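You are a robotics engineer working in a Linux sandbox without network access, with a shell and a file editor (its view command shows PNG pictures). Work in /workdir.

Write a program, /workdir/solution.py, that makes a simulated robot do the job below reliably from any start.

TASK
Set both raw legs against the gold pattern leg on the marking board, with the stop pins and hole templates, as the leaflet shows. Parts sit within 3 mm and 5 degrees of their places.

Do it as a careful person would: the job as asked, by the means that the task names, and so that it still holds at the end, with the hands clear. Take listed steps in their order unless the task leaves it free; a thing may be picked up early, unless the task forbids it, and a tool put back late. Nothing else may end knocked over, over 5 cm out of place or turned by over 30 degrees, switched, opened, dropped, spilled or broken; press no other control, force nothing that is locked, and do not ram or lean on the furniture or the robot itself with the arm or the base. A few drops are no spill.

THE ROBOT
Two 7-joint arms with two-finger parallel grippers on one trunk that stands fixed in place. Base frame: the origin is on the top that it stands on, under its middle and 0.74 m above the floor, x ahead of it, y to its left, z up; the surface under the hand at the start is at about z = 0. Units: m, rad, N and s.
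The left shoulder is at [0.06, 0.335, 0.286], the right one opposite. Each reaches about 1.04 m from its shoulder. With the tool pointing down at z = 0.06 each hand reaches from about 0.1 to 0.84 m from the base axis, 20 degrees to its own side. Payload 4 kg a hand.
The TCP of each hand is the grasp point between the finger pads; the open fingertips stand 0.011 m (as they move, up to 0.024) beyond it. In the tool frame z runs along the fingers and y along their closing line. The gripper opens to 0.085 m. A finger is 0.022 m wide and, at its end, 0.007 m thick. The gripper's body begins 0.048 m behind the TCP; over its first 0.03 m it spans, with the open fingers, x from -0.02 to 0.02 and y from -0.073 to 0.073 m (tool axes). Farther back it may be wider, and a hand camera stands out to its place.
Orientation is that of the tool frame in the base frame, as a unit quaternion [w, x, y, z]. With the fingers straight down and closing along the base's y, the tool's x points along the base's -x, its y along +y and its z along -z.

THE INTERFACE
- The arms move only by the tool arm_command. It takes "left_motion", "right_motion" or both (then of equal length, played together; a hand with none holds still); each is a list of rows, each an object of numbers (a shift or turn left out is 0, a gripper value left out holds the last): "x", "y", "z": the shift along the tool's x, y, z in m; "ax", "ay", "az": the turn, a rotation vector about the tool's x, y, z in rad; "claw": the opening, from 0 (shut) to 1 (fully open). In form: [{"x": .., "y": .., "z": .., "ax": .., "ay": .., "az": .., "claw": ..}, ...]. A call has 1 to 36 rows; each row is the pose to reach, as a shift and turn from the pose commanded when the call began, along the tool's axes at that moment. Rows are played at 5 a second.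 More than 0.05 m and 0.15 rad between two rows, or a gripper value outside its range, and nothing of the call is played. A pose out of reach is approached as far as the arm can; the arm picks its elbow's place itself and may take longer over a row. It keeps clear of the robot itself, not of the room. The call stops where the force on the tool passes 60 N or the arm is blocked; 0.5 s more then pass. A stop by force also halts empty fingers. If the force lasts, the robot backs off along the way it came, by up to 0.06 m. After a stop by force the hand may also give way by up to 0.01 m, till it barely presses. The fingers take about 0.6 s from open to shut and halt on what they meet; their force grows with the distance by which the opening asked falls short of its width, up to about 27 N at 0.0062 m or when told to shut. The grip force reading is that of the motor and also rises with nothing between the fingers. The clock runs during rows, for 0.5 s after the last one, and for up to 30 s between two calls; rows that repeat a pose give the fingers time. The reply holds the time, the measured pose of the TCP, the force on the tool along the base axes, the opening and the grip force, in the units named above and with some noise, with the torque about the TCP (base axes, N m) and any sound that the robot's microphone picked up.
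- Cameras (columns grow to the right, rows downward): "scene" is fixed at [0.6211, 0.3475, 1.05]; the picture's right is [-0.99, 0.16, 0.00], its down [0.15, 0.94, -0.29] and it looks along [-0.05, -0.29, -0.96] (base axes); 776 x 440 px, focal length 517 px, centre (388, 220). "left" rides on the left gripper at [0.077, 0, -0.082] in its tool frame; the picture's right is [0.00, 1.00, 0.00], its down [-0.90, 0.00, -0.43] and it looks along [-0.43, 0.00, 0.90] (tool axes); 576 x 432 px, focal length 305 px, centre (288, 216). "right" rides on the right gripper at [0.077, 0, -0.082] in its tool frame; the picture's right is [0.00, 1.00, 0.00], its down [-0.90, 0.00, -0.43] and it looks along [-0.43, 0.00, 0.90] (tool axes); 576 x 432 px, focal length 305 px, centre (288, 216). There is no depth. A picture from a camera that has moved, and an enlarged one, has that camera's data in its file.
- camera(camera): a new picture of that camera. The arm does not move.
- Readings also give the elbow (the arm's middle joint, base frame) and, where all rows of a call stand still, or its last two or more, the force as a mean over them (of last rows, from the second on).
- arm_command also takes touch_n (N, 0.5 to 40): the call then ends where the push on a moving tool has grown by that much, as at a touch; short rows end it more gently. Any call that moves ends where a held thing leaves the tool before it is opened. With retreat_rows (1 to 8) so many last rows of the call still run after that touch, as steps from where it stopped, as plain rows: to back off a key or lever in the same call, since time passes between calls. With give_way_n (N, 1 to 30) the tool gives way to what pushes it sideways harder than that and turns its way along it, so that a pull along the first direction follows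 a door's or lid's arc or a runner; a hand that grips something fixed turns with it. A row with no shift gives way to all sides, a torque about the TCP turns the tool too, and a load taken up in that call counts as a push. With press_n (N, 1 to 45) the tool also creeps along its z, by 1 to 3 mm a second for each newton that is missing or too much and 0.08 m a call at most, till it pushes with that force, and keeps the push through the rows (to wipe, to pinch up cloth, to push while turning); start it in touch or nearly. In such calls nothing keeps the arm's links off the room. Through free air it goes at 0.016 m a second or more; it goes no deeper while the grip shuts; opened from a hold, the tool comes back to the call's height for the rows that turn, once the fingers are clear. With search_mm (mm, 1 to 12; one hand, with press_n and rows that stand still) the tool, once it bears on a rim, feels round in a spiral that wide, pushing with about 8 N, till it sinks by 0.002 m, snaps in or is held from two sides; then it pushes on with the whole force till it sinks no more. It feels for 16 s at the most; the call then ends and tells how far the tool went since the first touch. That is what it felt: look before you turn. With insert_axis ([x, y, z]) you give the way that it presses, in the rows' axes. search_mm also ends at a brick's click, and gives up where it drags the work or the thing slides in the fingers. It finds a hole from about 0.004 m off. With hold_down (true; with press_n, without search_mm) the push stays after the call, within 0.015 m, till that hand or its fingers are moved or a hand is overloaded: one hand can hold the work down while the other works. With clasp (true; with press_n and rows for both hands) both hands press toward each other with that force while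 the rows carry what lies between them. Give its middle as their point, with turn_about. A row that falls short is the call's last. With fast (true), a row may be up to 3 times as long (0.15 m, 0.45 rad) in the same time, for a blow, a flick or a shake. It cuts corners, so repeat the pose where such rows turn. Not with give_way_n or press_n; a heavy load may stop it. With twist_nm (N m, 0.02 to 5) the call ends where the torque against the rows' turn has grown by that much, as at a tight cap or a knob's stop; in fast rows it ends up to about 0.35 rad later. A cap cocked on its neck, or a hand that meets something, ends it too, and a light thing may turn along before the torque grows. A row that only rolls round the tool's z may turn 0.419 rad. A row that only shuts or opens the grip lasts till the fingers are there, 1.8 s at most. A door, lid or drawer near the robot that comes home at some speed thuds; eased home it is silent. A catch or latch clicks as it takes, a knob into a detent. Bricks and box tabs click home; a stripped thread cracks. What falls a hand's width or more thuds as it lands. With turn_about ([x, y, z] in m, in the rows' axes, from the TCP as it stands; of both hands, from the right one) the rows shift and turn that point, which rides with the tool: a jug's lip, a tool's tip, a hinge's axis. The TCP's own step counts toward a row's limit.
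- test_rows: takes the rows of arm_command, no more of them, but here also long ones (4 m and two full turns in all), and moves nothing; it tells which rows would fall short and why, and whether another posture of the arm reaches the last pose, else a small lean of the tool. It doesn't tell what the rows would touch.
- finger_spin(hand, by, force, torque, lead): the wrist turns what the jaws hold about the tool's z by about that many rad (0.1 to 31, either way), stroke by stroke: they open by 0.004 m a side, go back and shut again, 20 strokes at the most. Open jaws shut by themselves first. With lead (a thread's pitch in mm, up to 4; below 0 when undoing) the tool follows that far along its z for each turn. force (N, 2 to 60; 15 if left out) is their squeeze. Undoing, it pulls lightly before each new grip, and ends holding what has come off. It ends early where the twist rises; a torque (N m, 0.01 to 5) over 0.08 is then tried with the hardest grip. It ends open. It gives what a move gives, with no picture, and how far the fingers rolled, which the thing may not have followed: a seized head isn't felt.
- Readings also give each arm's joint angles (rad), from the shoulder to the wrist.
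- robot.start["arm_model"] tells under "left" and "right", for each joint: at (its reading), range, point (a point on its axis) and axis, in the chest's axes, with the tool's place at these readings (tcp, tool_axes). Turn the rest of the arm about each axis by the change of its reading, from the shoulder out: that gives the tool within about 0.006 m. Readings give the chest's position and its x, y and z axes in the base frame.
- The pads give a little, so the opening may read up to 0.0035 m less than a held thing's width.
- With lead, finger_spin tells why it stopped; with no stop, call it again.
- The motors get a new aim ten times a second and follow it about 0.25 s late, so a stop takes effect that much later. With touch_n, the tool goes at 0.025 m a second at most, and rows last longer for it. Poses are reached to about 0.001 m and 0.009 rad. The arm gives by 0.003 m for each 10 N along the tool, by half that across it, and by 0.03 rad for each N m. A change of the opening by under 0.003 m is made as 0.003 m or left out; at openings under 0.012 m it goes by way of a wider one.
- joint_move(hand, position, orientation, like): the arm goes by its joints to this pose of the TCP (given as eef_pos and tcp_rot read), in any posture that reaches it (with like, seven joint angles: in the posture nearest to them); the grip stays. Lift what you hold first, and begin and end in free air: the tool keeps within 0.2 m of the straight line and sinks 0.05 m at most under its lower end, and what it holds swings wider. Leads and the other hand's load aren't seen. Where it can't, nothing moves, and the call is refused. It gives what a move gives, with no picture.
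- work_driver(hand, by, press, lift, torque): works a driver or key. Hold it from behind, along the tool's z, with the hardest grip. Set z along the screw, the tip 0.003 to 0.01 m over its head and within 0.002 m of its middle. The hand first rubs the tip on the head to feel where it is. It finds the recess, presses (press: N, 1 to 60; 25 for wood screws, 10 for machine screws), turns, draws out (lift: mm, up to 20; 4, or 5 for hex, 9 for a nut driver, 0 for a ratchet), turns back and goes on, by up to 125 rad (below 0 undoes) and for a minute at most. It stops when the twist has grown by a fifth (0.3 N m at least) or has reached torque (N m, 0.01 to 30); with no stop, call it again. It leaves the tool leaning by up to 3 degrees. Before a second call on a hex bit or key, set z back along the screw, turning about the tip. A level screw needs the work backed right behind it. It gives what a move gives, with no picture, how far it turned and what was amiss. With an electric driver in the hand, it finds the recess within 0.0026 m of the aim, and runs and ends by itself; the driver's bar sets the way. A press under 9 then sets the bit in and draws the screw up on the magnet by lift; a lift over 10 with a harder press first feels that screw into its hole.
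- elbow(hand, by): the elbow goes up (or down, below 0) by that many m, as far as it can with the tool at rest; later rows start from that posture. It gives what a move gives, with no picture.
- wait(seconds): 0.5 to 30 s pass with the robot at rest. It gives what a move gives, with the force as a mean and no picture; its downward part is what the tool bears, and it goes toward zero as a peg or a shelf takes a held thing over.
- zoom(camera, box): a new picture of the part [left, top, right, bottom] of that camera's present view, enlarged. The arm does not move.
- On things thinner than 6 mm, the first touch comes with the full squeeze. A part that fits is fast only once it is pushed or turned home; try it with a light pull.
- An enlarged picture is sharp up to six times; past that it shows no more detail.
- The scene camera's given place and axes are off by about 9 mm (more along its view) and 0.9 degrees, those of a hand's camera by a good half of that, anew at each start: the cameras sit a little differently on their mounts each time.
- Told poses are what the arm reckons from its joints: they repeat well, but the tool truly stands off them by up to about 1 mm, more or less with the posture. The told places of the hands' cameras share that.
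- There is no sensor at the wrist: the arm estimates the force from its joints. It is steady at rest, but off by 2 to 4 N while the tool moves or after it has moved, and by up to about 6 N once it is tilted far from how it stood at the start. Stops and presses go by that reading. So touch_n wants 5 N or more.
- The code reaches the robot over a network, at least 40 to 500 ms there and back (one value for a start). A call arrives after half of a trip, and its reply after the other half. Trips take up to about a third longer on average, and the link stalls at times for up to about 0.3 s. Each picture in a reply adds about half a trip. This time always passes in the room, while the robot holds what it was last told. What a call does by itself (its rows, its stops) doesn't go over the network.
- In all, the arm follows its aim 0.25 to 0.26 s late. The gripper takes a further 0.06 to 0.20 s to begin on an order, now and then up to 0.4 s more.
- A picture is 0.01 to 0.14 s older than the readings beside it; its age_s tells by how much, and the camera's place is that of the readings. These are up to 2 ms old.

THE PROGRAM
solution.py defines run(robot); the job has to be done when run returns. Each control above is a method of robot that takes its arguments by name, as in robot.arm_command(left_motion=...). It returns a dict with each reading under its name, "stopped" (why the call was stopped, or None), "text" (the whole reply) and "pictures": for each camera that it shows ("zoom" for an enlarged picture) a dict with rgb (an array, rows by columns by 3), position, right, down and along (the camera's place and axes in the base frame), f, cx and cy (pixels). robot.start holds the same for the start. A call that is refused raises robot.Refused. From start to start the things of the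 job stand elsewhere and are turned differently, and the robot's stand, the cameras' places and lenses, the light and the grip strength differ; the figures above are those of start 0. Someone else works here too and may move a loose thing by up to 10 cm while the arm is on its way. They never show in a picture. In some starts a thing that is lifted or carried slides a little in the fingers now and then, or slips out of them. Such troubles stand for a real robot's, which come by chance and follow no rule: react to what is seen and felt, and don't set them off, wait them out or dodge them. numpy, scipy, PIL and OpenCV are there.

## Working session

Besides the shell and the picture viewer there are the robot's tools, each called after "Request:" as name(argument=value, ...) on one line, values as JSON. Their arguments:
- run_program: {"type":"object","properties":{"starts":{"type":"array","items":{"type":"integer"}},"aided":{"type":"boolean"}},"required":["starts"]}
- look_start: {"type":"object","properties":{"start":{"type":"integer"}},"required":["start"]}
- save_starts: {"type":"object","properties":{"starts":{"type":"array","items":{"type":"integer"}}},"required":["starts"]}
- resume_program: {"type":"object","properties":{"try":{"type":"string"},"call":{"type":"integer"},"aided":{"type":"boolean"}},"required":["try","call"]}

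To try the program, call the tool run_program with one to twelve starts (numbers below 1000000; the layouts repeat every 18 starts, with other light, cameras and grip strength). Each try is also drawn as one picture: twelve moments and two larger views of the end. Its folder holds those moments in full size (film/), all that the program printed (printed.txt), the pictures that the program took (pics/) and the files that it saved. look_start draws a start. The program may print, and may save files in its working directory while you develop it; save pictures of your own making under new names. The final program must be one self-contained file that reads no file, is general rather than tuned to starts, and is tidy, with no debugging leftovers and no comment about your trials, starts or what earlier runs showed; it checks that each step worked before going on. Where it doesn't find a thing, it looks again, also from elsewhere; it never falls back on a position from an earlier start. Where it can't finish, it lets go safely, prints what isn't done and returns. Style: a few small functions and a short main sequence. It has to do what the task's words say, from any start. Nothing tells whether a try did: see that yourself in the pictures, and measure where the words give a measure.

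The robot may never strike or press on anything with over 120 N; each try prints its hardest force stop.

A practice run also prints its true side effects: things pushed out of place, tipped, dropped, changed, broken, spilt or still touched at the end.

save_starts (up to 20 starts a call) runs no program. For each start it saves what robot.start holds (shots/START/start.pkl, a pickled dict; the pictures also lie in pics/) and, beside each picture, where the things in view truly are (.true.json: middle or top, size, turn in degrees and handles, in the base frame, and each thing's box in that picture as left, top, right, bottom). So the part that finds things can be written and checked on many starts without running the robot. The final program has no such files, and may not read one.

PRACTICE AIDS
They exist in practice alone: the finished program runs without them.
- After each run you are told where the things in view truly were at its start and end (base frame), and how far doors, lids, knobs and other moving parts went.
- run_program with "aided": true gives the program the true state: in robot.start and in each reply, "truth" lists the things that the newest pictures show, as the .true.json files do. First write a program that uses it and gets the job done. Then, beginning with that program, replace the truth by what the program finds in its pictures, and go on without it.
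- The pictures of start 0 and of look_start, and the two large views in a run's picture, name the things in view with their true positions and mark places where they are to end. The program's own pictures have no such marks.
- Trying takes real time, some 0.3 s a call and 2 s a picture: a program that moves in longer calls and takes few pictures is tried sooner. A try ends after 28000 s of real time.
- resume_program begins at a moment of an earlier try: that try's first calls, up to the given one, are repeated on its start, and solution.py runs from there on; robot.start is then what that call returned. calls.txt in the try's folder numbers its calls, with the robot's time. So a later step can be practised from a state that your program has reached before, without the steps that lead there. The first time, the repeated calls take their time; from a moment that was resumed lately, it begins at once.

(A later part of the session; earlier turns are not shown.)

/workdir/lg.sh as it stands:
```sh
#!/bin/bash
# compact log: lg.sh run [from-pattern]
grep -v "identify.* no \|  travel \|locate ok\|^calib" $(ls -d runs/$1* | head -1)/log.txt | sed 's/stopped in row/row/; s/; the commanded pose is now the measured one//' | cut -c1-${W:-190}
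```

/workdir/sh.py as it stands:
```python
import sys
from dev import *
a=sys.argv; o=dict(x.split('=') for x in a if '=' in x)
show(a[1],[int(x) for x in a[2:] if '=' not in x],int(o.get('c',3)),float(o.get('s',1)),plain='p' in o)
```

```bash
cd /workdir; grep -n "SHORT\|REFUSED\|SWING\|blocked" runs/021_start*/log.txt | cut -c1-330 | head -30; echo;  W=210 ./lg.sh 021_start0 | sed -n '/CHOOSE/,$p' | head -90
```

```text
runs/021_start0/log.txt:79:      SWING off #183 [0.001 0.005] [-0.52  0.    0.    1.75 -0.14  1.3   0.54] [-0.215, -0.003, 0.311, 1.759, -0.145, 1.306, 0.557]
runs/021_start0/log.txt:80:      SWING off #184 [0.001 0.002] [-0.87  0.    0.    1.75 -0.14  1.3   0.54] [-0.393, -0.007, 0.485, 1.763, -0.14, 1.306, 0.552]
runs/021_start0/log.txt:81:      SWING off #185 [0.    0.004] [-1.22  0.    0.    1.75 -0.14  1.3   0.54] [-0.567, -0.017, 0.658, 1.77, -0.133, 1.3, 0.545]
runs/021_start0/log.txt:218:      SWING off #371 [0.001 0.004] [-0.67  0.    0.    1.72 -0.    1.41  0.01] [-1.094, 0.016, -0.426, 1.714, 0.007, 1.41, -0.002]
runs/021_start0/log.txt:219:      SWING off #373 [0.001 0.002] [ 0.45  0.    0.    1.72 -0.    1.41  0.01] [-0.037, 0.023, -0.496, 1.709, 0.009, 1.412, 0.0]
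runs/021_start12/log.txt:8:      SWING off #35 [0.001 0.005] [-0.78 -0.03  0.    1.79 -0.    1.38  0.23] [-1.166, -0.016, -0.377, 1.78, -0.007, 1.381, 0.251]
runs/021_start12/log.txt:9:      SWING off #37 [0.001 0.006] [ 0.41 -0.03  0.    1.79 -0.    1.38  0.23] [-0.016, -0.016, -0.417, 1.778, -0.003, 1.381, 0.25]
runs/021_start12/log.txt:63:      SWING off #119 [0.001 0.004] [-0.47 -0.02  0.    1.83  0.02  1.42  1.01] [-0.909, -0.005, -0.436, 1.82, 0.023, 1.419, 1.023]
runs/021_start12/log.txt:64:      SWING off #120 [0.    0.007] [-0.1   0.   -0.    1.81  0.02  1.4   1.17] [-0.703, 0.023, -0.606, 1.792, 0.037, 1.401, 1.161]
runs/021_start12/log.txt:79:      SWING off #140 [0.    0.005] [-0.26  0.01  0.    1.71 -0.    1.41 -0.6 ] [-0.677, 0.024, -0.421, 1.705, 0.012, 1.408, -0.611]
runs/021_start12/log.txt:337:      SHORT #581 [0.007 0.006] j [0.442, 0.71, -0.119, 1.754, -0.314, 0.693, 1.805] model [-0.52  0.71  0.    1.76 -0.43  0.7   1.91] time: 1025.1 left_eef_pos: [0.4282, 0.0214, 0.0646] left_tcp_rot: [-0.117, -0.496, 0.857, -0.073] left_force: [-2.3, -0.7, 12.5] left_mean force: [-2.17, -0.74, 12.32]
runs/021_start12/log.txt:340:      SHORT #583 [0.006 0.009] j [0.428, 0.665, -0.113, 1.744, -0.295, 0.747, 1.796] model [-0.5   0.65  0.    1.74 -0.4   0.79  1.87] time: 1029.7 left_eef_pos: [0.4321, 0.0296, 0.0874] left_tcp_rot: [-0.113, -0.495, 0.859, -0.072] left_force: [0.9, 0.0, -1.3] left_mean force: [0.9, 0.07, -1.1] left
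runs/021_start12/log.txt:352:      SHORT #600 [0.017 0.007] j [1.48, 1.031, 0.375, 1.105, -0.637, 1.168, -1.148] model [-1.32  1.03  0.    1.12 -0.3   1.03 -1.33] time: 1056.4 left_eef_pos: [0.1394, -0.2887, 0.0474] left_tcp_rot: [0.008, 0.988, 0.084, -0.13] left_force: [1.7, 0.0, 1.2] left_moment: [-0.06, 0.24, 0.0] left_finger
runs/021_start12/log.txt:381:      SHORT #660 [0.017 0.004] j [1.246, 1.018, -0.143, 1.108, -0.164, 1.045, -1.419] model [-1.32  1.03  0.    1.13 -0.31  1.03 -1.33] time: 1172.2 left_eef_pos: [0.1395, -0.2873, 0.0469] left_tcp_rot: [0.011, 0.987, 0.089, -0.131] left_force: [1.1, -0.2, -0.4] left_moment: [-0.1, 0.17, 0.04] left_f
runs/021_start12/log.txt:409:      SHORT #719 [0.018 0.002] j [1.173, 1.028, -0.314, 1.117, 0.007, 1.031, -1.525] model [-1.32  1.03  0.    1.13 -0.31  1.02 -1.34] time: 1282.5 left_eef_pos: [0.1386, -0.2859, 0.0484] left_tcp_rot: [0.013, 0.987, 0.09, -0.13] left_force: [0.4, -1.3, -0.5] left_moment: [0.09, 0.11, -0.07] left_fin
runs/021_start12/log.txt:460:      SHORT #818 [0.018 0.004] j [1.613, 1.073, 0.682, 1.145, -0.904, 1.26, -1.019] model [-1.32  1.03  0.    1.13 -0.31  1.02 -1.34] time: 1464.9 left_eef_pos: [0.1378, -0.2859, 0.0479] left_tcp_rot: [0.013, 0.987, 0.09, -0.13] left_force: [-1.0, -0.9, 1.3] left_moment: [0.05, -0.15, 0.22] left_fing
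runs/021_start12/log.txt:486:      SHORT #854 [0.017 0.007] j [1.48, 1.018, 0.37, 1.14, -0.644, 1.14, -1.141] model [-1.32  1.03  0.    1.13 -0.31  1.02 -1.34] time: 1522.6 left_eef_pos: [0.1382, -0.2859, 0.0472] left_tcp_rot: [0.014, 0.987, 0.089, -0.132] left_force: [0.0, -0.5, -1.0] left_moment: [0.06, 0.03, -0.02] left_finge
runs/021_start12/log.txt:514:      SHORT #918 [0.006 0.007] j [1.192, 1.023, -0.271, 1.096, -0.038, 1.052, -1.503] model [-1.32  1.01  0.    1.11 -0.3   1.06 -1.35] time: 1645.7 left_eef_pos: [0.1405, -0.2887, 0.0536] left_tcp_rot: [0.011, 0.987, 0.091, -0.131] left_force: [-0.4, 0.5, 2.0] left_moment: [-0.1, -0.11, 0.2] left_fi
runs/021_start12/log.txt:516:      SHORT #919 [0.024 0.002] j [1.192, 1.023, -0.271, 1.098, -0.038, 1.052, -1.503] model [-1.32  1.03  0.    1.12 -0.31  1.03 -1.35] time: 1646.7 left_eef_pos: [0.1405, -0.2887, 0.0538] left_tcp_rot: [0.012, 0.987, 0.092, -0.131] left_force: [-0.6, 0.3, 1.7] left_moment: [-0.07, -0.13, 0.19] left_
runs/021_start12/log.txt:544:      SHORT #980 [0.024 0.003] j [1.194, 1.019, -0.265, 1.105, -0.044, 1.045, -1.504] model [-1.32  1.03  0.    1.12 -0.31  1.03 -1.35] time: 1768.4 left_eef_pos: [0.1395, -0.2884, 0.0535] left_tcp_rot: [0.012, 0.987, 0.094, -0.131] left_force: [0.9, -0.4, 0.6] left_moment: [0.0, 0.02, -0.13] left_fi
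runs/021_start12/log.txt:570:      SHORT #1017 [0.024 0.008] j [1.47, 1.011, 0.351, 1.124, -0.623, 1.145, -1.166] model [-1.32  1.03  0.    1.12 -0.31  1.03 -1.34] time: 1825.8 left_eef_pos: [0.1397, -0.2891, 0.0532] left_tcp_rot: [0.015, 0.987, 0.094, -0.131] left_force: [1.0, 0.0, 0.3] left_moment: [0.08, 0.18, 0.11] left_fing
runs/021_start12/log.txt:600:      SHORT #1074 [0.016 0.008] j [1.475, 1.019, 0.363, 1.126, -0.637, 1.143, -1.15] model [-1.32  1.03  0.    1.12 -0.31  1.03 -1.35] time: 1920.9 left_eef_pos: [0.1396, -0.2891, 0.0491] left_tcp_rot: [0.015, 0.987, 0.09, -0.131] left_force: [1.8, -1.0, 0.1] left_moment: [0.03, 0.3, 0.13] left_finge
runs/021_start12/log.txt:630:      SHORT #1134 [0.024 0.006] j [1.197, 1.018, -0.25, 1.105, -0.061, 1.044, -1.485] model [-1.32  1.03  0.    1.12 -0.31  1.03 -1.35] time: 2037.7 left_eef_pos: [0.1404, -0.2886, 0.0531] left_tcp_rot: [0.014, 0.987, 0.091, -0.132] left_force: [1.5, -0.3, -0.2] left_moment: [0.24, 0.21, 0.14] left_f
runs/021_start12/log.txt:658:      SHORT #1196 [0.023 0.006] j [1.229, 1.014, -0.195, 1.101, -0.103, 1.049, -1.466] model [-1.32  1.03  0.    1.12 -0.31  1.03 -1.34] time: 2159.4 left_eef_pos: [0.1394, -0.2889, 0.0524] left_tcp_rot: [0.012, 0.988, 0.091, -0.127] left_force: [0.5, 0.1, 0.4] left_moment: [0.04, 0.06, 0.11] left_fi
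runs/021_start12/log.txt:685:      SHORT #1257 [0.026 0.005] j [1.178, 1.021, -0.297, 1.105, -0.012, 1.045, -1.515] model [-1.32  1.03  0.    1.12 -0.31  1.03 -1.35] time: 2278.7 left_eef_pos: [0.1406, -0.2881, 0.0553] left_tcp_rot: [0.014, 0.987, 0.091, -0.131] left_force: [1.5, -2.1, -0.9] left_moment: [0.36, 0.3, 0.18] left_f
runs/021_start12/log.txt:714:      SHORT #1320 [0.006 0.004] j [1.251, 1.007, -0.129, 1.105, -0.178, 1.056, -1.422] model [-1.32  1.01  0.    1.11 -0.3   1.06 -1.35] time: 2399.3 left_eef_pos: [0.1401, -0.2884, 0.0538] left_tcp_rot: [0.012, 0.987, 0.094, -0.132] left_force: [-0.2, 0.2, -0.3] left_moment: [0.18, -0.03, 0.02] left
runs/021_start12/log.txt:716:      SHORT #1321 [0.024 0.003] j [1.251, 1.005, -0.129, 1.105, -0.178, 1.056, -1.422] model [-1.32  1.03  0.    1.12 -0.31  1.03 -1.35] time: 2400.3 left_eef_pos: [0.1402, -0.2885, 0.054] left_tcp_rot: [0.012, 0.987, 0.093, -0.131] left_force: [0.0, 0.2, -0.2] left_moment: [0.2, -0.01, 0.0] left_fin
runs/021_start15/log.txt:9:      SWING off #47 [0.    0.003] [-0.13 -0.01  0.    1.69  0.    1.46 -1.27] [0.19, -0.019, 0.314, 1.705, 0.007, 1.454, -1.271]
runs/021_start15/log.txt:185:      SHORT #384 [0.006 0.005] j [0.517, 0.888, -0.34, 1.599, -0.539, 0.634, 1.829] model [-0.72  0.86  0.    1.61 -0.89  0.76  2.08] time: 800.2 left_eef_pos: [0.3607, -0.1575, 0.0608] left_tcp_rot: [-0.247, -0.47, 0.835, -0.146] left_force: [-2.7, 3.5, 9.7] left_mean force: [-2.69, 3.33, 9.33] left
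runs/021_start15/log.txt:188:      SHORT #386 [0.006 0.01 ] j [0.492, 0.846, -0.332, 1.602, -0.52, 0.682, 1.813] model [-0.69  0.8   0.    1.61 -0.84  0.82  2.04] time: 804.6 left_eef_pos: [0.3686, -0.1434, 0.0795] left_tcp_rot: [-0.244, -0.471, 0.836, -0.143] left_force: [-1.5, -1.3, -2.1] left_mean force: [-1.6, -1.43, -2.07] 

CHOOSE gold pattern leg direct left gold pattern leg [ 348.1 -119.4   88.9] yaw 76.2 tilt 0.0 cost 3.7 tilt 0/0 w16 cpu 0.1
      #151 [ 60.6 580.1 435.9] F [0.7, -1.1, -1.4] gap 26.4 
    locate LOST gold pattern leg [ 348.1 -119.4   88.9] yaw 76.2 tilt 0.0 [0. 0. 0.] mm [ 0. -0.  0.] deg p54:0.00 p55:0.00 [FALSE err [ 37. -74.  -0.] y80 t0]
  !! take the gold pattern leg is not where it was p54:0.00 p55:0.00
Trying again: the gold pattern leg is not where it was
      #165 [ 371.9 -166.8  230.2] F [0.2, 0.7, 0.5] gap 26.4 
    identify gold pattern leg [308. -49.  15.] p56/57 OK gold pattern leg [311.6 -45.5  88.9] yaw 80.0 tilt 0.0[TRUE err [ 1. -0. -0.] y80 t0] [0.68 0.68 0.68 0.68]
CHOOSE gold pattern leg direct right gold pattern leg [311.1 -44.6  88.9] yaw 80.6 tilt 0.0 cost 3.8 tilt 0/0 w16 cpu 0.1
      SWING off #183 [0.001 0.005] [-0.52  0.    0.    1.75 -0.14  1.3   0.54] [-0.215, -0.003, 0.311, 1.759, -0.145, 1.306, 0.557]
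      SWING off #184 [0.001 0.002] [-0.87  0.    0.    1.75 -0.14  1.3   0.54] [-0.393, -0.007, 0.485, 1.763, -0.14, 1.306, 0.552]
      SWING off #185 [0.    0.004] [-1.22  0.    0.    1.75 -0.14  1.3   0.54] [-0.567, -0.017, 0.658, 1.77, -0.133, 1.3, 0.545]
      #188 [ 310.  -330.1  435.8] F [0.2, 0.7, -1.3] gap 26.0 
      #195 [346.4 -85.5 205.1] F [0.4, 0.3, -0.5] gap 26.0 
      #198 [346.4 -85.  170.6] F [-0.6, 0.1, -1.7] gap 26.0 
      #199 [346.3 -84.9 170.7] F [-1.6, 0.4, -1.7] gap 16.1 
      #201 [444.8 -31.4 217.5] F [-0.2, -1.7, -1.6] gap 0.0 STOP row 7 (right hand): the held thing left the tool
  !! travel the gold pattern leg slipped out of the fingers 
  !! put the gold pattern leg slipped out of the fingers 
Trying again: the gold pattern leg slipped out of the fingers
      #202 [444.6 -31.5 217.2] F [0.0, -1.8, -1.4] gap 26.0 
    identify gold pattern leg [399. -95.  15.] p63/64 OK gold pattern leg [ 376.9 -129.1   88.9] yaw -174.8 tilt 0.0[FALSE err [-2. 39. 41.] y6 t90] [0.47 0.47 0.47 0.45]
CHOOSE gold pattern leg direct right gold pattern leg [ 376.7 -127.    88.9] yaw -174.3 tilt 0.0 cost 4.0 tilt 0/0 w16 cpu 0.1
      #215 [391.4 -45.9 320.5] F [0.3, -2.9, -0.2] gap 26.0 
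    locate LOST gold pattern leg [ 376.7 -127.    88.9] yaw -174.3 tilt 0.0 [0. 0. 0.] mm [ 0.  0. -0.] deg p66:0.37 p67:0.33 [FALSE err [-2. 41. 41.] y6 t90]
  !! take the gold pattern leg is not where it was p66:0.37 p67:0.33
Trying again: the gold pattern leg is not where it was
      #221 [413.3 -89.5 230.2] F [0.3, 0.9, -2.7] gap 26.0 
    identify gold pattern leg [402. -93.  15.] p70/71 OK gold pattern leg [ 376.5 -127.2   88.9] yaw -174.5 tilt 0.0[FALSE err [-2. 41. 41.] y6 t90] [0.51 0.27 0.09 0.08]
CHOOSE gold pattern leg direct right gold pattern leg [ 376.9 -126.6   88.9] yaw -174.8 tilt 0.0 cost 4.7 tilt 15/15 w16 cpu 0.1
      #238 [380.5 -62.3 320.7] F [1.5, -1.5, -1.5] gap 26.0 
      #243 [413.5 -83.2 206.8] F [-1.6, 0.0, -0.7] gap 26.0 
      #246 [409.5 -84.  189.4] F [-0.3, -0.6, -1.0] gap 26.0 
      #247 [404.8 -84.1 172.2] F [-0.6, 0.4, -0.7] gap 26.0 
      #248 [404.8 -84.1 172.2] F [-0.6, 0.3, -0.6] gap 0.0 
  !! take the fingers missed the gold pattern leg p75:0.52 p76:0.54
Trying again: the fingers missed the gold pattern leg
      #249 [404.8 -84.1 172.2] F [-0.6, 0.4, -0.6] gap 26.0 
    identify gold pattern leg [400. -93.  15.] p77/78 OK gold pattern leg [ 376.6 -127.    88.9] yaw -174.5 tilt 0.0[FALSE err [-2. 41. 41.] y6 t90] [0.55 0.54 0.14 0.13]
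CHOOSE gold pattern leg direct right gold pattern leg [ 377.  -126.6   88.9] yaw -174.9 tilt 0.0 cost 5.4 tilt 15/15 w16 cpu 0.1
      #261 [380.5 -62.8 320.5] F [0.7, -0.4, -0.6] gap 26.0 
      #266 [414.  -83.8 206. ] F [0.4, -0.2, -0.4] gap 26.0 
      #269 [405.  -84.1 172.6] F [-2.1, -0.7, -0.7] gap 26.0 
      #270 [405.  -84.1 172.6] F [-2.1, -0.8, -0.7] gap 0.0 
  !! take the fingers missed the gold pattern leg p82:0.51 p83:0.53
Trying again: the fingers missed the gold pattern leg
      #271 [405.  -84.1 172.6] F [-2.1, -0.7, -0.7] gap 26.0 
    identify gold pattern leg [ 401. -103.   15.] p84/85 OK gold pattern leg [ 376.4 -126.8   88.9] yaw -174.3 tilt 0.0[FALSE err [-3. 41. 41.] y6 t90] [0.66 0.6  0.27 0.14]
CHOOSE gold pattern leg direct right gold pattern leg [ 377.  -126.4   88.9] yaw -174.9 tilt 0.0 cost 5.5 tilt 0/0 w16 cpu 0.1
      #283 [380.4 -62.9 320.6] F [1.6, -1.8, -1.2] gap 26.0 
    locate LOST gold pattern leg [ 377.  -126.4   88.9] yaw -174.9 tilt 0.0 [0. 0. 0.] mm [-0. -0. -0.] deg p87:0.37 p88:0.34 [FALSE err [-2. 42. 41.] y6 t90]
  !! take the gold pattern leg is not where it was p87:0.37 p88:0.34
Trying again: the gold pattern leg is not where it was
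      #289 [413.  -88.4 230.1] F [-0.1, -0.1, -1.3] gap 26.0 
    identify gold pattern leg [391. -92.  15.] p91/92 OK gold pattern leg [ 376.4 -127.1   88.9] yaw -174.5 tilt 0.0[FALSE err [-3. 41. 41.] y6 t90] [0.5  0.5  0.11 0.1 ]
CHOOSE gold pattern leg direct left gold pattern leg [ 376.8 -126.7   88.9] yaw -174.9 tilt 0.0 cost 6.1 tilt 0/0 w16 cpu 0.1
      #312 [ 59.9 580.  435.6] F [1.3, 1.3, -1.4] gap 26.4 
      #323 [405.7 -83.9 204.4] F [0.4, 0.2, 0.5] gap 26.4 
      #326 [405.3 -84.8 170.7] F [-0.3, 0.0, 1.4] gap 26.4 
      #327 [405.4 -84.9 170.8] F [-0.3, -0.1, 1.4] gap 0.0 
  !! take the fingers missed the gold pattern leg p96:0.35 p97:0.52
Trying again: the fingers missed the gold pattern leg
      #328 [405.3 -84.9 170.8] F [-0.3, 0.0, 1.4] gap 26.0 
      SWING off #371 [0.001 0.004] [-0.67  0.    0.    1.72 -0.    1.41  0.01] [-1.094, 0.016, -0.426, 1.714, 0.007, 1.41, -0.002]
      SWING off #373 [0.001 0.002] [ 0.45  0.    0.    1.72 -0.    1.41  0.01] [-0.037, 0.023, -0.496, 1.709, 0.009, 1.412, 0.0]
    identify gold pattern leg [ 411. -109.   15.] p106/107 OK gold pattern leg [ 410.8 -166.7  109.2] yaw 6.2 tilt 91.0[FALSE err [32.  1. 61.] y6 t90] [0.55 0.19 0.19 0.18]
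    locate LOST gold pattern leg [ 410.8 -166.7  109.2] yaw 6.2 tilt 91.0 [0. 0. 0.] mm [0. 0. 0.] deg p108:0.11 [FALSE err [32.  1. 61.] y6 t90]
    locate LOST gold pattern leg [ 410.8 -166.7  109.2] yaw 6.2 tilt 91.0 [0. 0. 0.] mm [0. 0. 0.] deg p109:0.09 [FALSE err [32.  1. 61.] y6 t90]
    identify gold pattern leg [ 400. -103.   15.] p108/110 OK gold pattern leg [ 334.8 -131.    47.8] yaw -84.4 tilt 90.0[FALSE err [-44.  37.  -0.] y6 t90] [0.5  0.5  0.47 0.46]
CHOOSE gold pattern leg detour to gold pattern leg [587.  265.7  88.9] yaw 2.6 tilt 0.0 left gold pattern leg [ 334.8 -131.    47.8] yaw -84.4 tilt 90.0 cost 28.7 tilt 30/60 w16 cpu 0.6
      #385 [469.9 -50.7 320.7] F [-0.6, -0.6, -0.6] gap 26.0 
    locate LOST gold pattern leg [ 334.8 -131.    47.8] yaw -84.4 tilt 90.0 [0. 0. 0.] mm [-0.  0. -0.] deg p111:0.08 p112:0.08 [FALSE err [-36.  29.  -0.] y-1 t90]
  !! take the gold pattern leg is not where it was p111:0.08 p112:0.08
Trying again: the gold pattern leg is not where it was
      #393 [318.3 -92.8  79.8] F [1.5, -2.4, 1.9] gap 26.0 
    identify gold pattern leg [395. -82.  15.] p113/114 OK gold pattern leg [ 331.5 -115.2   47.8] yaw -93.1 tilt 90.0[FALSE err [-38.  43.  -0.] y-3 t90] [0.49 0.33 0.09 0.07]
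CHOOSE gold pattern leg detour to gold pattern leg [545.3 257.4  88.9] yaw 12.8 tilt 0.0 left gold pattern leg [ 333.1 -115.4   47.8] yaw -93.0 tilt 90.0 cost 28.2 tilt 30/60 w16 cpu 0.7
      #418 [ 60.1 579.8 435.2] F [1.1, 0.7, -0.4] gap 26.0 
    locate LOST gold pattern leg [ 333.1 -115.4   47.8] yaw -93.0 tilt 90.0 [0. 0. 0.] mm [-0.  0.  0.] deg p116:0.07 p117:0.07 [FALSE err [-37.  50.  -0.] y-1 t90]
  !! take the gold pattern leg is not where it was p116:0.07 p117:0.07
Trying again: the gold pattern leg is not where it was
      #430 [321.1 -75.   80.5] F [0.9, 1.1, 5.0] gap 30.1 
    identify gold pattern leg [ 403. -105.   15.] p124/125 OK gold pattern leg [ 330.5 -126.1   47.8] yaw -89.6 tilt 90.0[FALSE err [-39.  41.  -0.] y1 t90] [0.62 0.52 0.27 0.27]
CHOOSE gold pattern leg detour to gold pattern leg [682.5 224.4  88.9] yaw -5.9 tilt 0.0 left gold pattern leg [ 329.8 -123.8   47.8] yaw -89.3 tilt 90.0 cost 29.5 tilt 45/45 w16 cpu 0.6
      #468 [ 59.6 579.8 435.5] F [0.0, 0.5, -1.2] gap 26.0 
      #481 [313. -87.  51.] F [0.8, -0.3, 0.7] gap 26.0 
    locate LOST gold pattern leg [ 327.1 -126.9   47.8] yaw -89.6 tilt 90.0 [0. 0. 0.] mm [ 0.  0. -0.] deg p129:0.39 p130:0.38 [FALSE err [-43.  40.  -0.] y1 t90]
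  !! take the gold pattern leg is not where it was p129:0.39 p130:0.38
Trying again: the gold pattern leg is not where it was
      #484 [312.9 -87.1  51.1] F [0.7, -0.4, 0.7] gap 26.0 
    identify gold pattern leg [ 393. -100.   15.] p139/140 OK gold pattern leg [ 369.4 -125.9   88.9] yaw -179.9 tilt 0.0[FALSE err [-1. 41. 41.] y1 t90] [0.6  0.6  0.55 0.55]
```

```bash
cd /workdir && python3 sh.py 021_start0 63 64 76 85 125 140 c=3 s=0.85;  W=230 ./lg.sh 021_start12 | grep -v "^SEAT.*YES\|gap 2[56]\.[0-9] $" | sed -n '/CHOOSE left raw/,/CHOOSE near/p' | head -120
```

```text
CHOOSE left raw leg direct left raw leg [481.5 200.6  88.9] yaw -111.4 tilt 0.0 cost 5.8 tilt 15/15 w16 cpu 0.6
      #295 [454.3 240.4 167.6] F [-0.7, -1.0, 0.7] gap 16.0 
    sight load [ 2.3  1.6 -0.2] mm [-0.7 -0.6  0.1] deg board [ 0.1 -1.5  0.2] mm [ 0.  -0.2  0.2] deg to go [  5.7  -9.5 -30.9] mm [ 0.6  0.  -0. ] deg p115:0.83 [TRUE err [1. 1. 1.] y90 t1]
      #303 [336.7  28.4 200.7] F [-0.1, -1.7, -8.0] gap 16.0 
    sight load [ 0.2 -0.5 -0.7] mm [ 0.5 -0.   0.1] deg board [ 0.2 -1.6  0.1] mm [-0.  -0.2  0.2] deg to go [  3.2  -2.7 -16.6] mm [-0.4 -0.  -0.1] deg p117:0.82 [TRUE err [ 1. -1. -0.] y90 t0]
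      #306 [335.9  30.6 196.6] F [-0.1, -0.5, -9.2] gap 16.0 
      #307 [339.   27.4 196.7] F [-0.4, -0.1, -8.4] gap 16.0 
      #308 [339.9  26.8 183.7] F [1.4, -3.7, 0.5] gap 16.0 
CHOOSE far raw leg direct left raw leg [305.5 430.2  88.9] yaw 14.9 tilt 0.0 cost 7.3 tilt 15/15 w16 cpu 0.2
      #328 [276.  393.7 167.1] F [-1.5, -1.4, 0.0] gap 16.0 
      #330 [312.2 384.1 201.9] F [-0.2, -0.6, -0.1] gap 17.9 STOP row 6 (left hand): the force on the tool passed its limit at 60 N (the readings are from after the stop)
  !! travel the arm did not get there 
  !! put the arm did not get there 
Trying again: the arm did not get there
      #332 [276.4 393.6 157.6] F [1.1, -0.2, -0.2] gap 17.3 
      #333 [276.6 394.8 116.8] F [-0.8, -0.5, -0.8] gap 17.3 
      #334 [276.3 393.1  76.8] F [0.0, -0.1, -0.3] gap 17.3 
      #335 [276.2 394.3  39. ] F [-0.8, 0.1, 0.0] gap 17.3 
      #336 [276.8 393.8  26.7] F [0.1, -0.1, 0.5] gap 17.3 STOP row 7 (left hand): the force on the tool changed by as much as was asked; the commanded pose now lies on the row's line, as far along as the tool got
    identify raw leg [352. 399.  15.] p128/129 OK raw leg [361.4 399.7  88.9] yaw -16.1 tilt 0.0[TRUE err [ 2.  2. -0.] y-16 t0] [0.75 0.75 0.75 0.72]
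CHOOSE far raw leg direct left raw leg [359.  398.9  88.9] yaw -16.0 tilt 0.0 cost 6.9 tilt 15/15 w16 cpu 0.1
      #372 [314.2 384.2 167.3] F [0.3, 0.2, -0.8] gap 16.0 
    sight load [-2.2  3.1 -1.9] mm [ 0.6  0.1 -0.2] deg board [ 0.  -0.4  0.3] mm [ 0.3 -0.1  0.4] deg to go [ -4.7   3.1 -28. ] mm [-0.4 -0.   0.3] deg p136:0.91 [TRUE err [-1.  1. -1.] y-90 t1]
      #378 [374.3  -4.3 202.2] F [0.7, -0.1, -8.1] gap 16.0 
    sight load [-0.2 -0.2  0. ] mm [-0.1 -0.3  0.1] deg board [ 0.1 -0.3  0.7] mm [ 0.1 -0.2  0.4] deg to go [ -2.9   4.  -16.5] mm [-0.1  0.1  0.3] deg p138:0.92 [TRUE err [-1.  1. -1.] y-90 t1]
      #381 [374.6  -3.6 197.6] F [0.7, 0.1, -7.5] gap 16.0 
      #382 [371.8  -1.4 198.7] F [0.9, -0.9, -8.1] gap 16.0 
      #383 [371.8  -1.4 184.4] F [-2.4, 0.2, -1.1] gap 16.0 
CHOOSE left stop pin direct right stop pin [188.8 -75.1  28. ] yaw -167.8 tilt 0.0 cost 3.6 tilt 15/15 w16 cpu 0.9
      #415 [189.6 -73.6  61.3] F [-1.7, 0.4, 3.6] gap 16.0 
      #419 [361.6  88.6 102. ] F [-0.9, -0.6, 2.5] gap 0.0 STOP row 8 (right hand): the held thing left the tool
  !! travel the stop pin slipped out of the fingers 
  !! put the stop pin slipped out of the fingers 
Trying again: the stop pin slipped out of the fingers
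    identify stop pin [333. 109.  31.] p150/154 OK stop pin [329.2  90.6  45.9] yaw -155.9 tilt 11.3[TRUE err [ 0.  3. -1.] y101 t10] [0.75 0.74 0.74 0.74]
CHOOSE left stop pin direct left stop pin [329.   89.6  45.9] yaw -155.9 tilt 10.9 cost 3.4 tilt 26/15 w16 cpu 0.3
      #467 [336.   90.5  78.4] F [2.4, -0.4, 0.2] gap 16.0 
    sight load [-0.   0.1 -0.9] mm [ 1.2 -1.4 -0.1] deg board [ 0.8 -0.4  0.7] mm [ 0.3 -0.1  0.3] deg to go [ -6.   -0.2 -34.6] mm [-0.7  1.4  0.4] deg p161:0.65 [TRUE err [-1. -2. -2.] y106 t2]
      #472 [366.   89.4  86.6] F [-0.4, -0.3, -1.2] gap 16.0 
    sight load [ 0.2  0.1 -0.2] mm [ 0.2 -0.2  0. ] deg board [ 1.2 -0.3  0.1] mm [0.2 0.  0.3] deg to go [ -3.8   0.3 -22.4] mm [-0.1  0.4  0.2] deg p163:0.66 [TRUE err [-0. -2. -3.] y107 t4]
      #475 [365.8  90.3  81.5] F [-0.4, -0.4, -1.1] gap 16.0 
      #476 [363.4  89.7  82.1] F [0.0, 0.2, -0.1] gap 16.0 
      #477 [362.2  88.6  62.9] F [-1.9, -2.1, 7.6] gap 16.0 
CHOOSE far stop pin direct left stop pin [ 123.1 -166.2   28. ] yaw 10.1 tilt 0.0 cost 3.8 tilt 0/0 w16 cpu 0.5
      #496 [ 122.  -168.9   60.9] F [0.9, -1.2, 1.0] gap 16.0 
      #497 [ 121.8 -169.2   93.6] F [-0.3, 0.2, -0.4] gap 0.0 STOP row 8 (left hand): the held thing left the tool
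  !! take the stop pin slipped out of the fingers p169:0.64 p170:0.67
Trying again: the stop pin slipped out of the fingers
    identify stop pin [ 128. -166.   15.] p176/177 OK stop pin [ 122.4 -167.7   28. ] yaw -173.1 tilt 0.0[TRUE err [ 0.  0. -0.] y5 t0] [0.67 0.67 0.66 0.66]
CHOOSE far stop pin direct left stop pin [ 123.3 -168.6   28. ] yaw -173.1 tilt 0.0 cost 4.6 tilt 0/0 w16 cpu 0.5
      #531 [ 121.5 -168.    61.6] F [0.5, -1.6, 0.0] gap 16.0 
      #534 [ 230.  -165.5   98. ] F [-0.1, -0.1, -1.5] gap 0.0 STOP row 7 (left hand): the held thing left the tool
  !! travel the stop pin slipped out of the fingers 
  !! put the stop pin slipped out of the fingers 
Trying again: the stop pin slipped out of the fingers
    identify stop pin [ 191. -171.   15.] p188/190 OK stop pin [ 191.  -168.7   28. ] yaw -174.4 tilt 0.0[TRUE err [1. 0. 0.] y-20 t0] [0.74 0.74 0.74 0.74]
CHOOSE far stop pin direct left stop pin [ 191.  -168.7   28. ] yaw -174.4 tilt 0.0 cost 4.4 tilt 15/15 w16 cpu 0.5
      #570 [ 193.6 -166.    60.8] F [1.2, -0.8, 0.1] gap 15.7 
    sight load [-0.3 -0.7  0.9] mm [0.7 0.1 0.3] deg board [ 1.2 -1.1  0.5] mm [ 0.2 -0.   0.4] deg to go [  2.1  -7.8 -36. ] mm [-0.4 -0.4  0. ] deg p197:0.64 [TRUE err [ 1. -1.  2.] y4 t0]
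      #576 [428.1  24.5  84.3] F [0.4, 0.2, -0.9] gap 15.7 
    sight load [ 0.1 -0.   0.5] mm [ 0.  -0.2 -0.1] deg board [ 1.1 -1.   0.6] mm [ 0.1 -0.   0.5] deg to go [ -0.5  -2.8 -22.2] mm [0.1 0.4 0.3] deg p199:0.63 [TRUE err [ 1. -0.  3.] y4 t1]
      #579 [427.9  25.7  79.6] F [1.1, -0.1, -0.1] gap 15.7 
      #580 [428.4  22.   79.4] F [0.1, -0.3, -0.6] gap 15.7 
      SHORT #581 [0.007 0.006] j [0.442, 0.71, -0.119, 1.754, -0.314, 0.693, 1.805] model [-0.52  0.71  0.    1.76 -0.43  0.7   1.91] time: 1025.1 left_eef_pos: [0.4282, 0.0214, 0.0646] left_tcp_rot: [-0.117, -0.496, 0.857, -0.073
      #581 [428.2  21.4  64.6] F [-2.3, -0.7, 12.5] gap 15.7 
      SHORT #583 [0.006 0.009] j [0.428, 0.665, -0.113, 1.744, -0.295, 0.747, 1.796] model [-0.5   0.65  0.    1.74 -0.4   0.79  1.87] time: 1029.7 left_eef_pos: [0.4321, 0.0296, 0.0874] left_tcp_rot: [-0.113, -0.495, 0.859, -0.07
CHOOSE near hole template direct left hole template [ 132.5 -290.7   11. ] yaw 9.7 tilt 0.0 cost 5.3 tilt 15/15 w42 cpu 1.0
```

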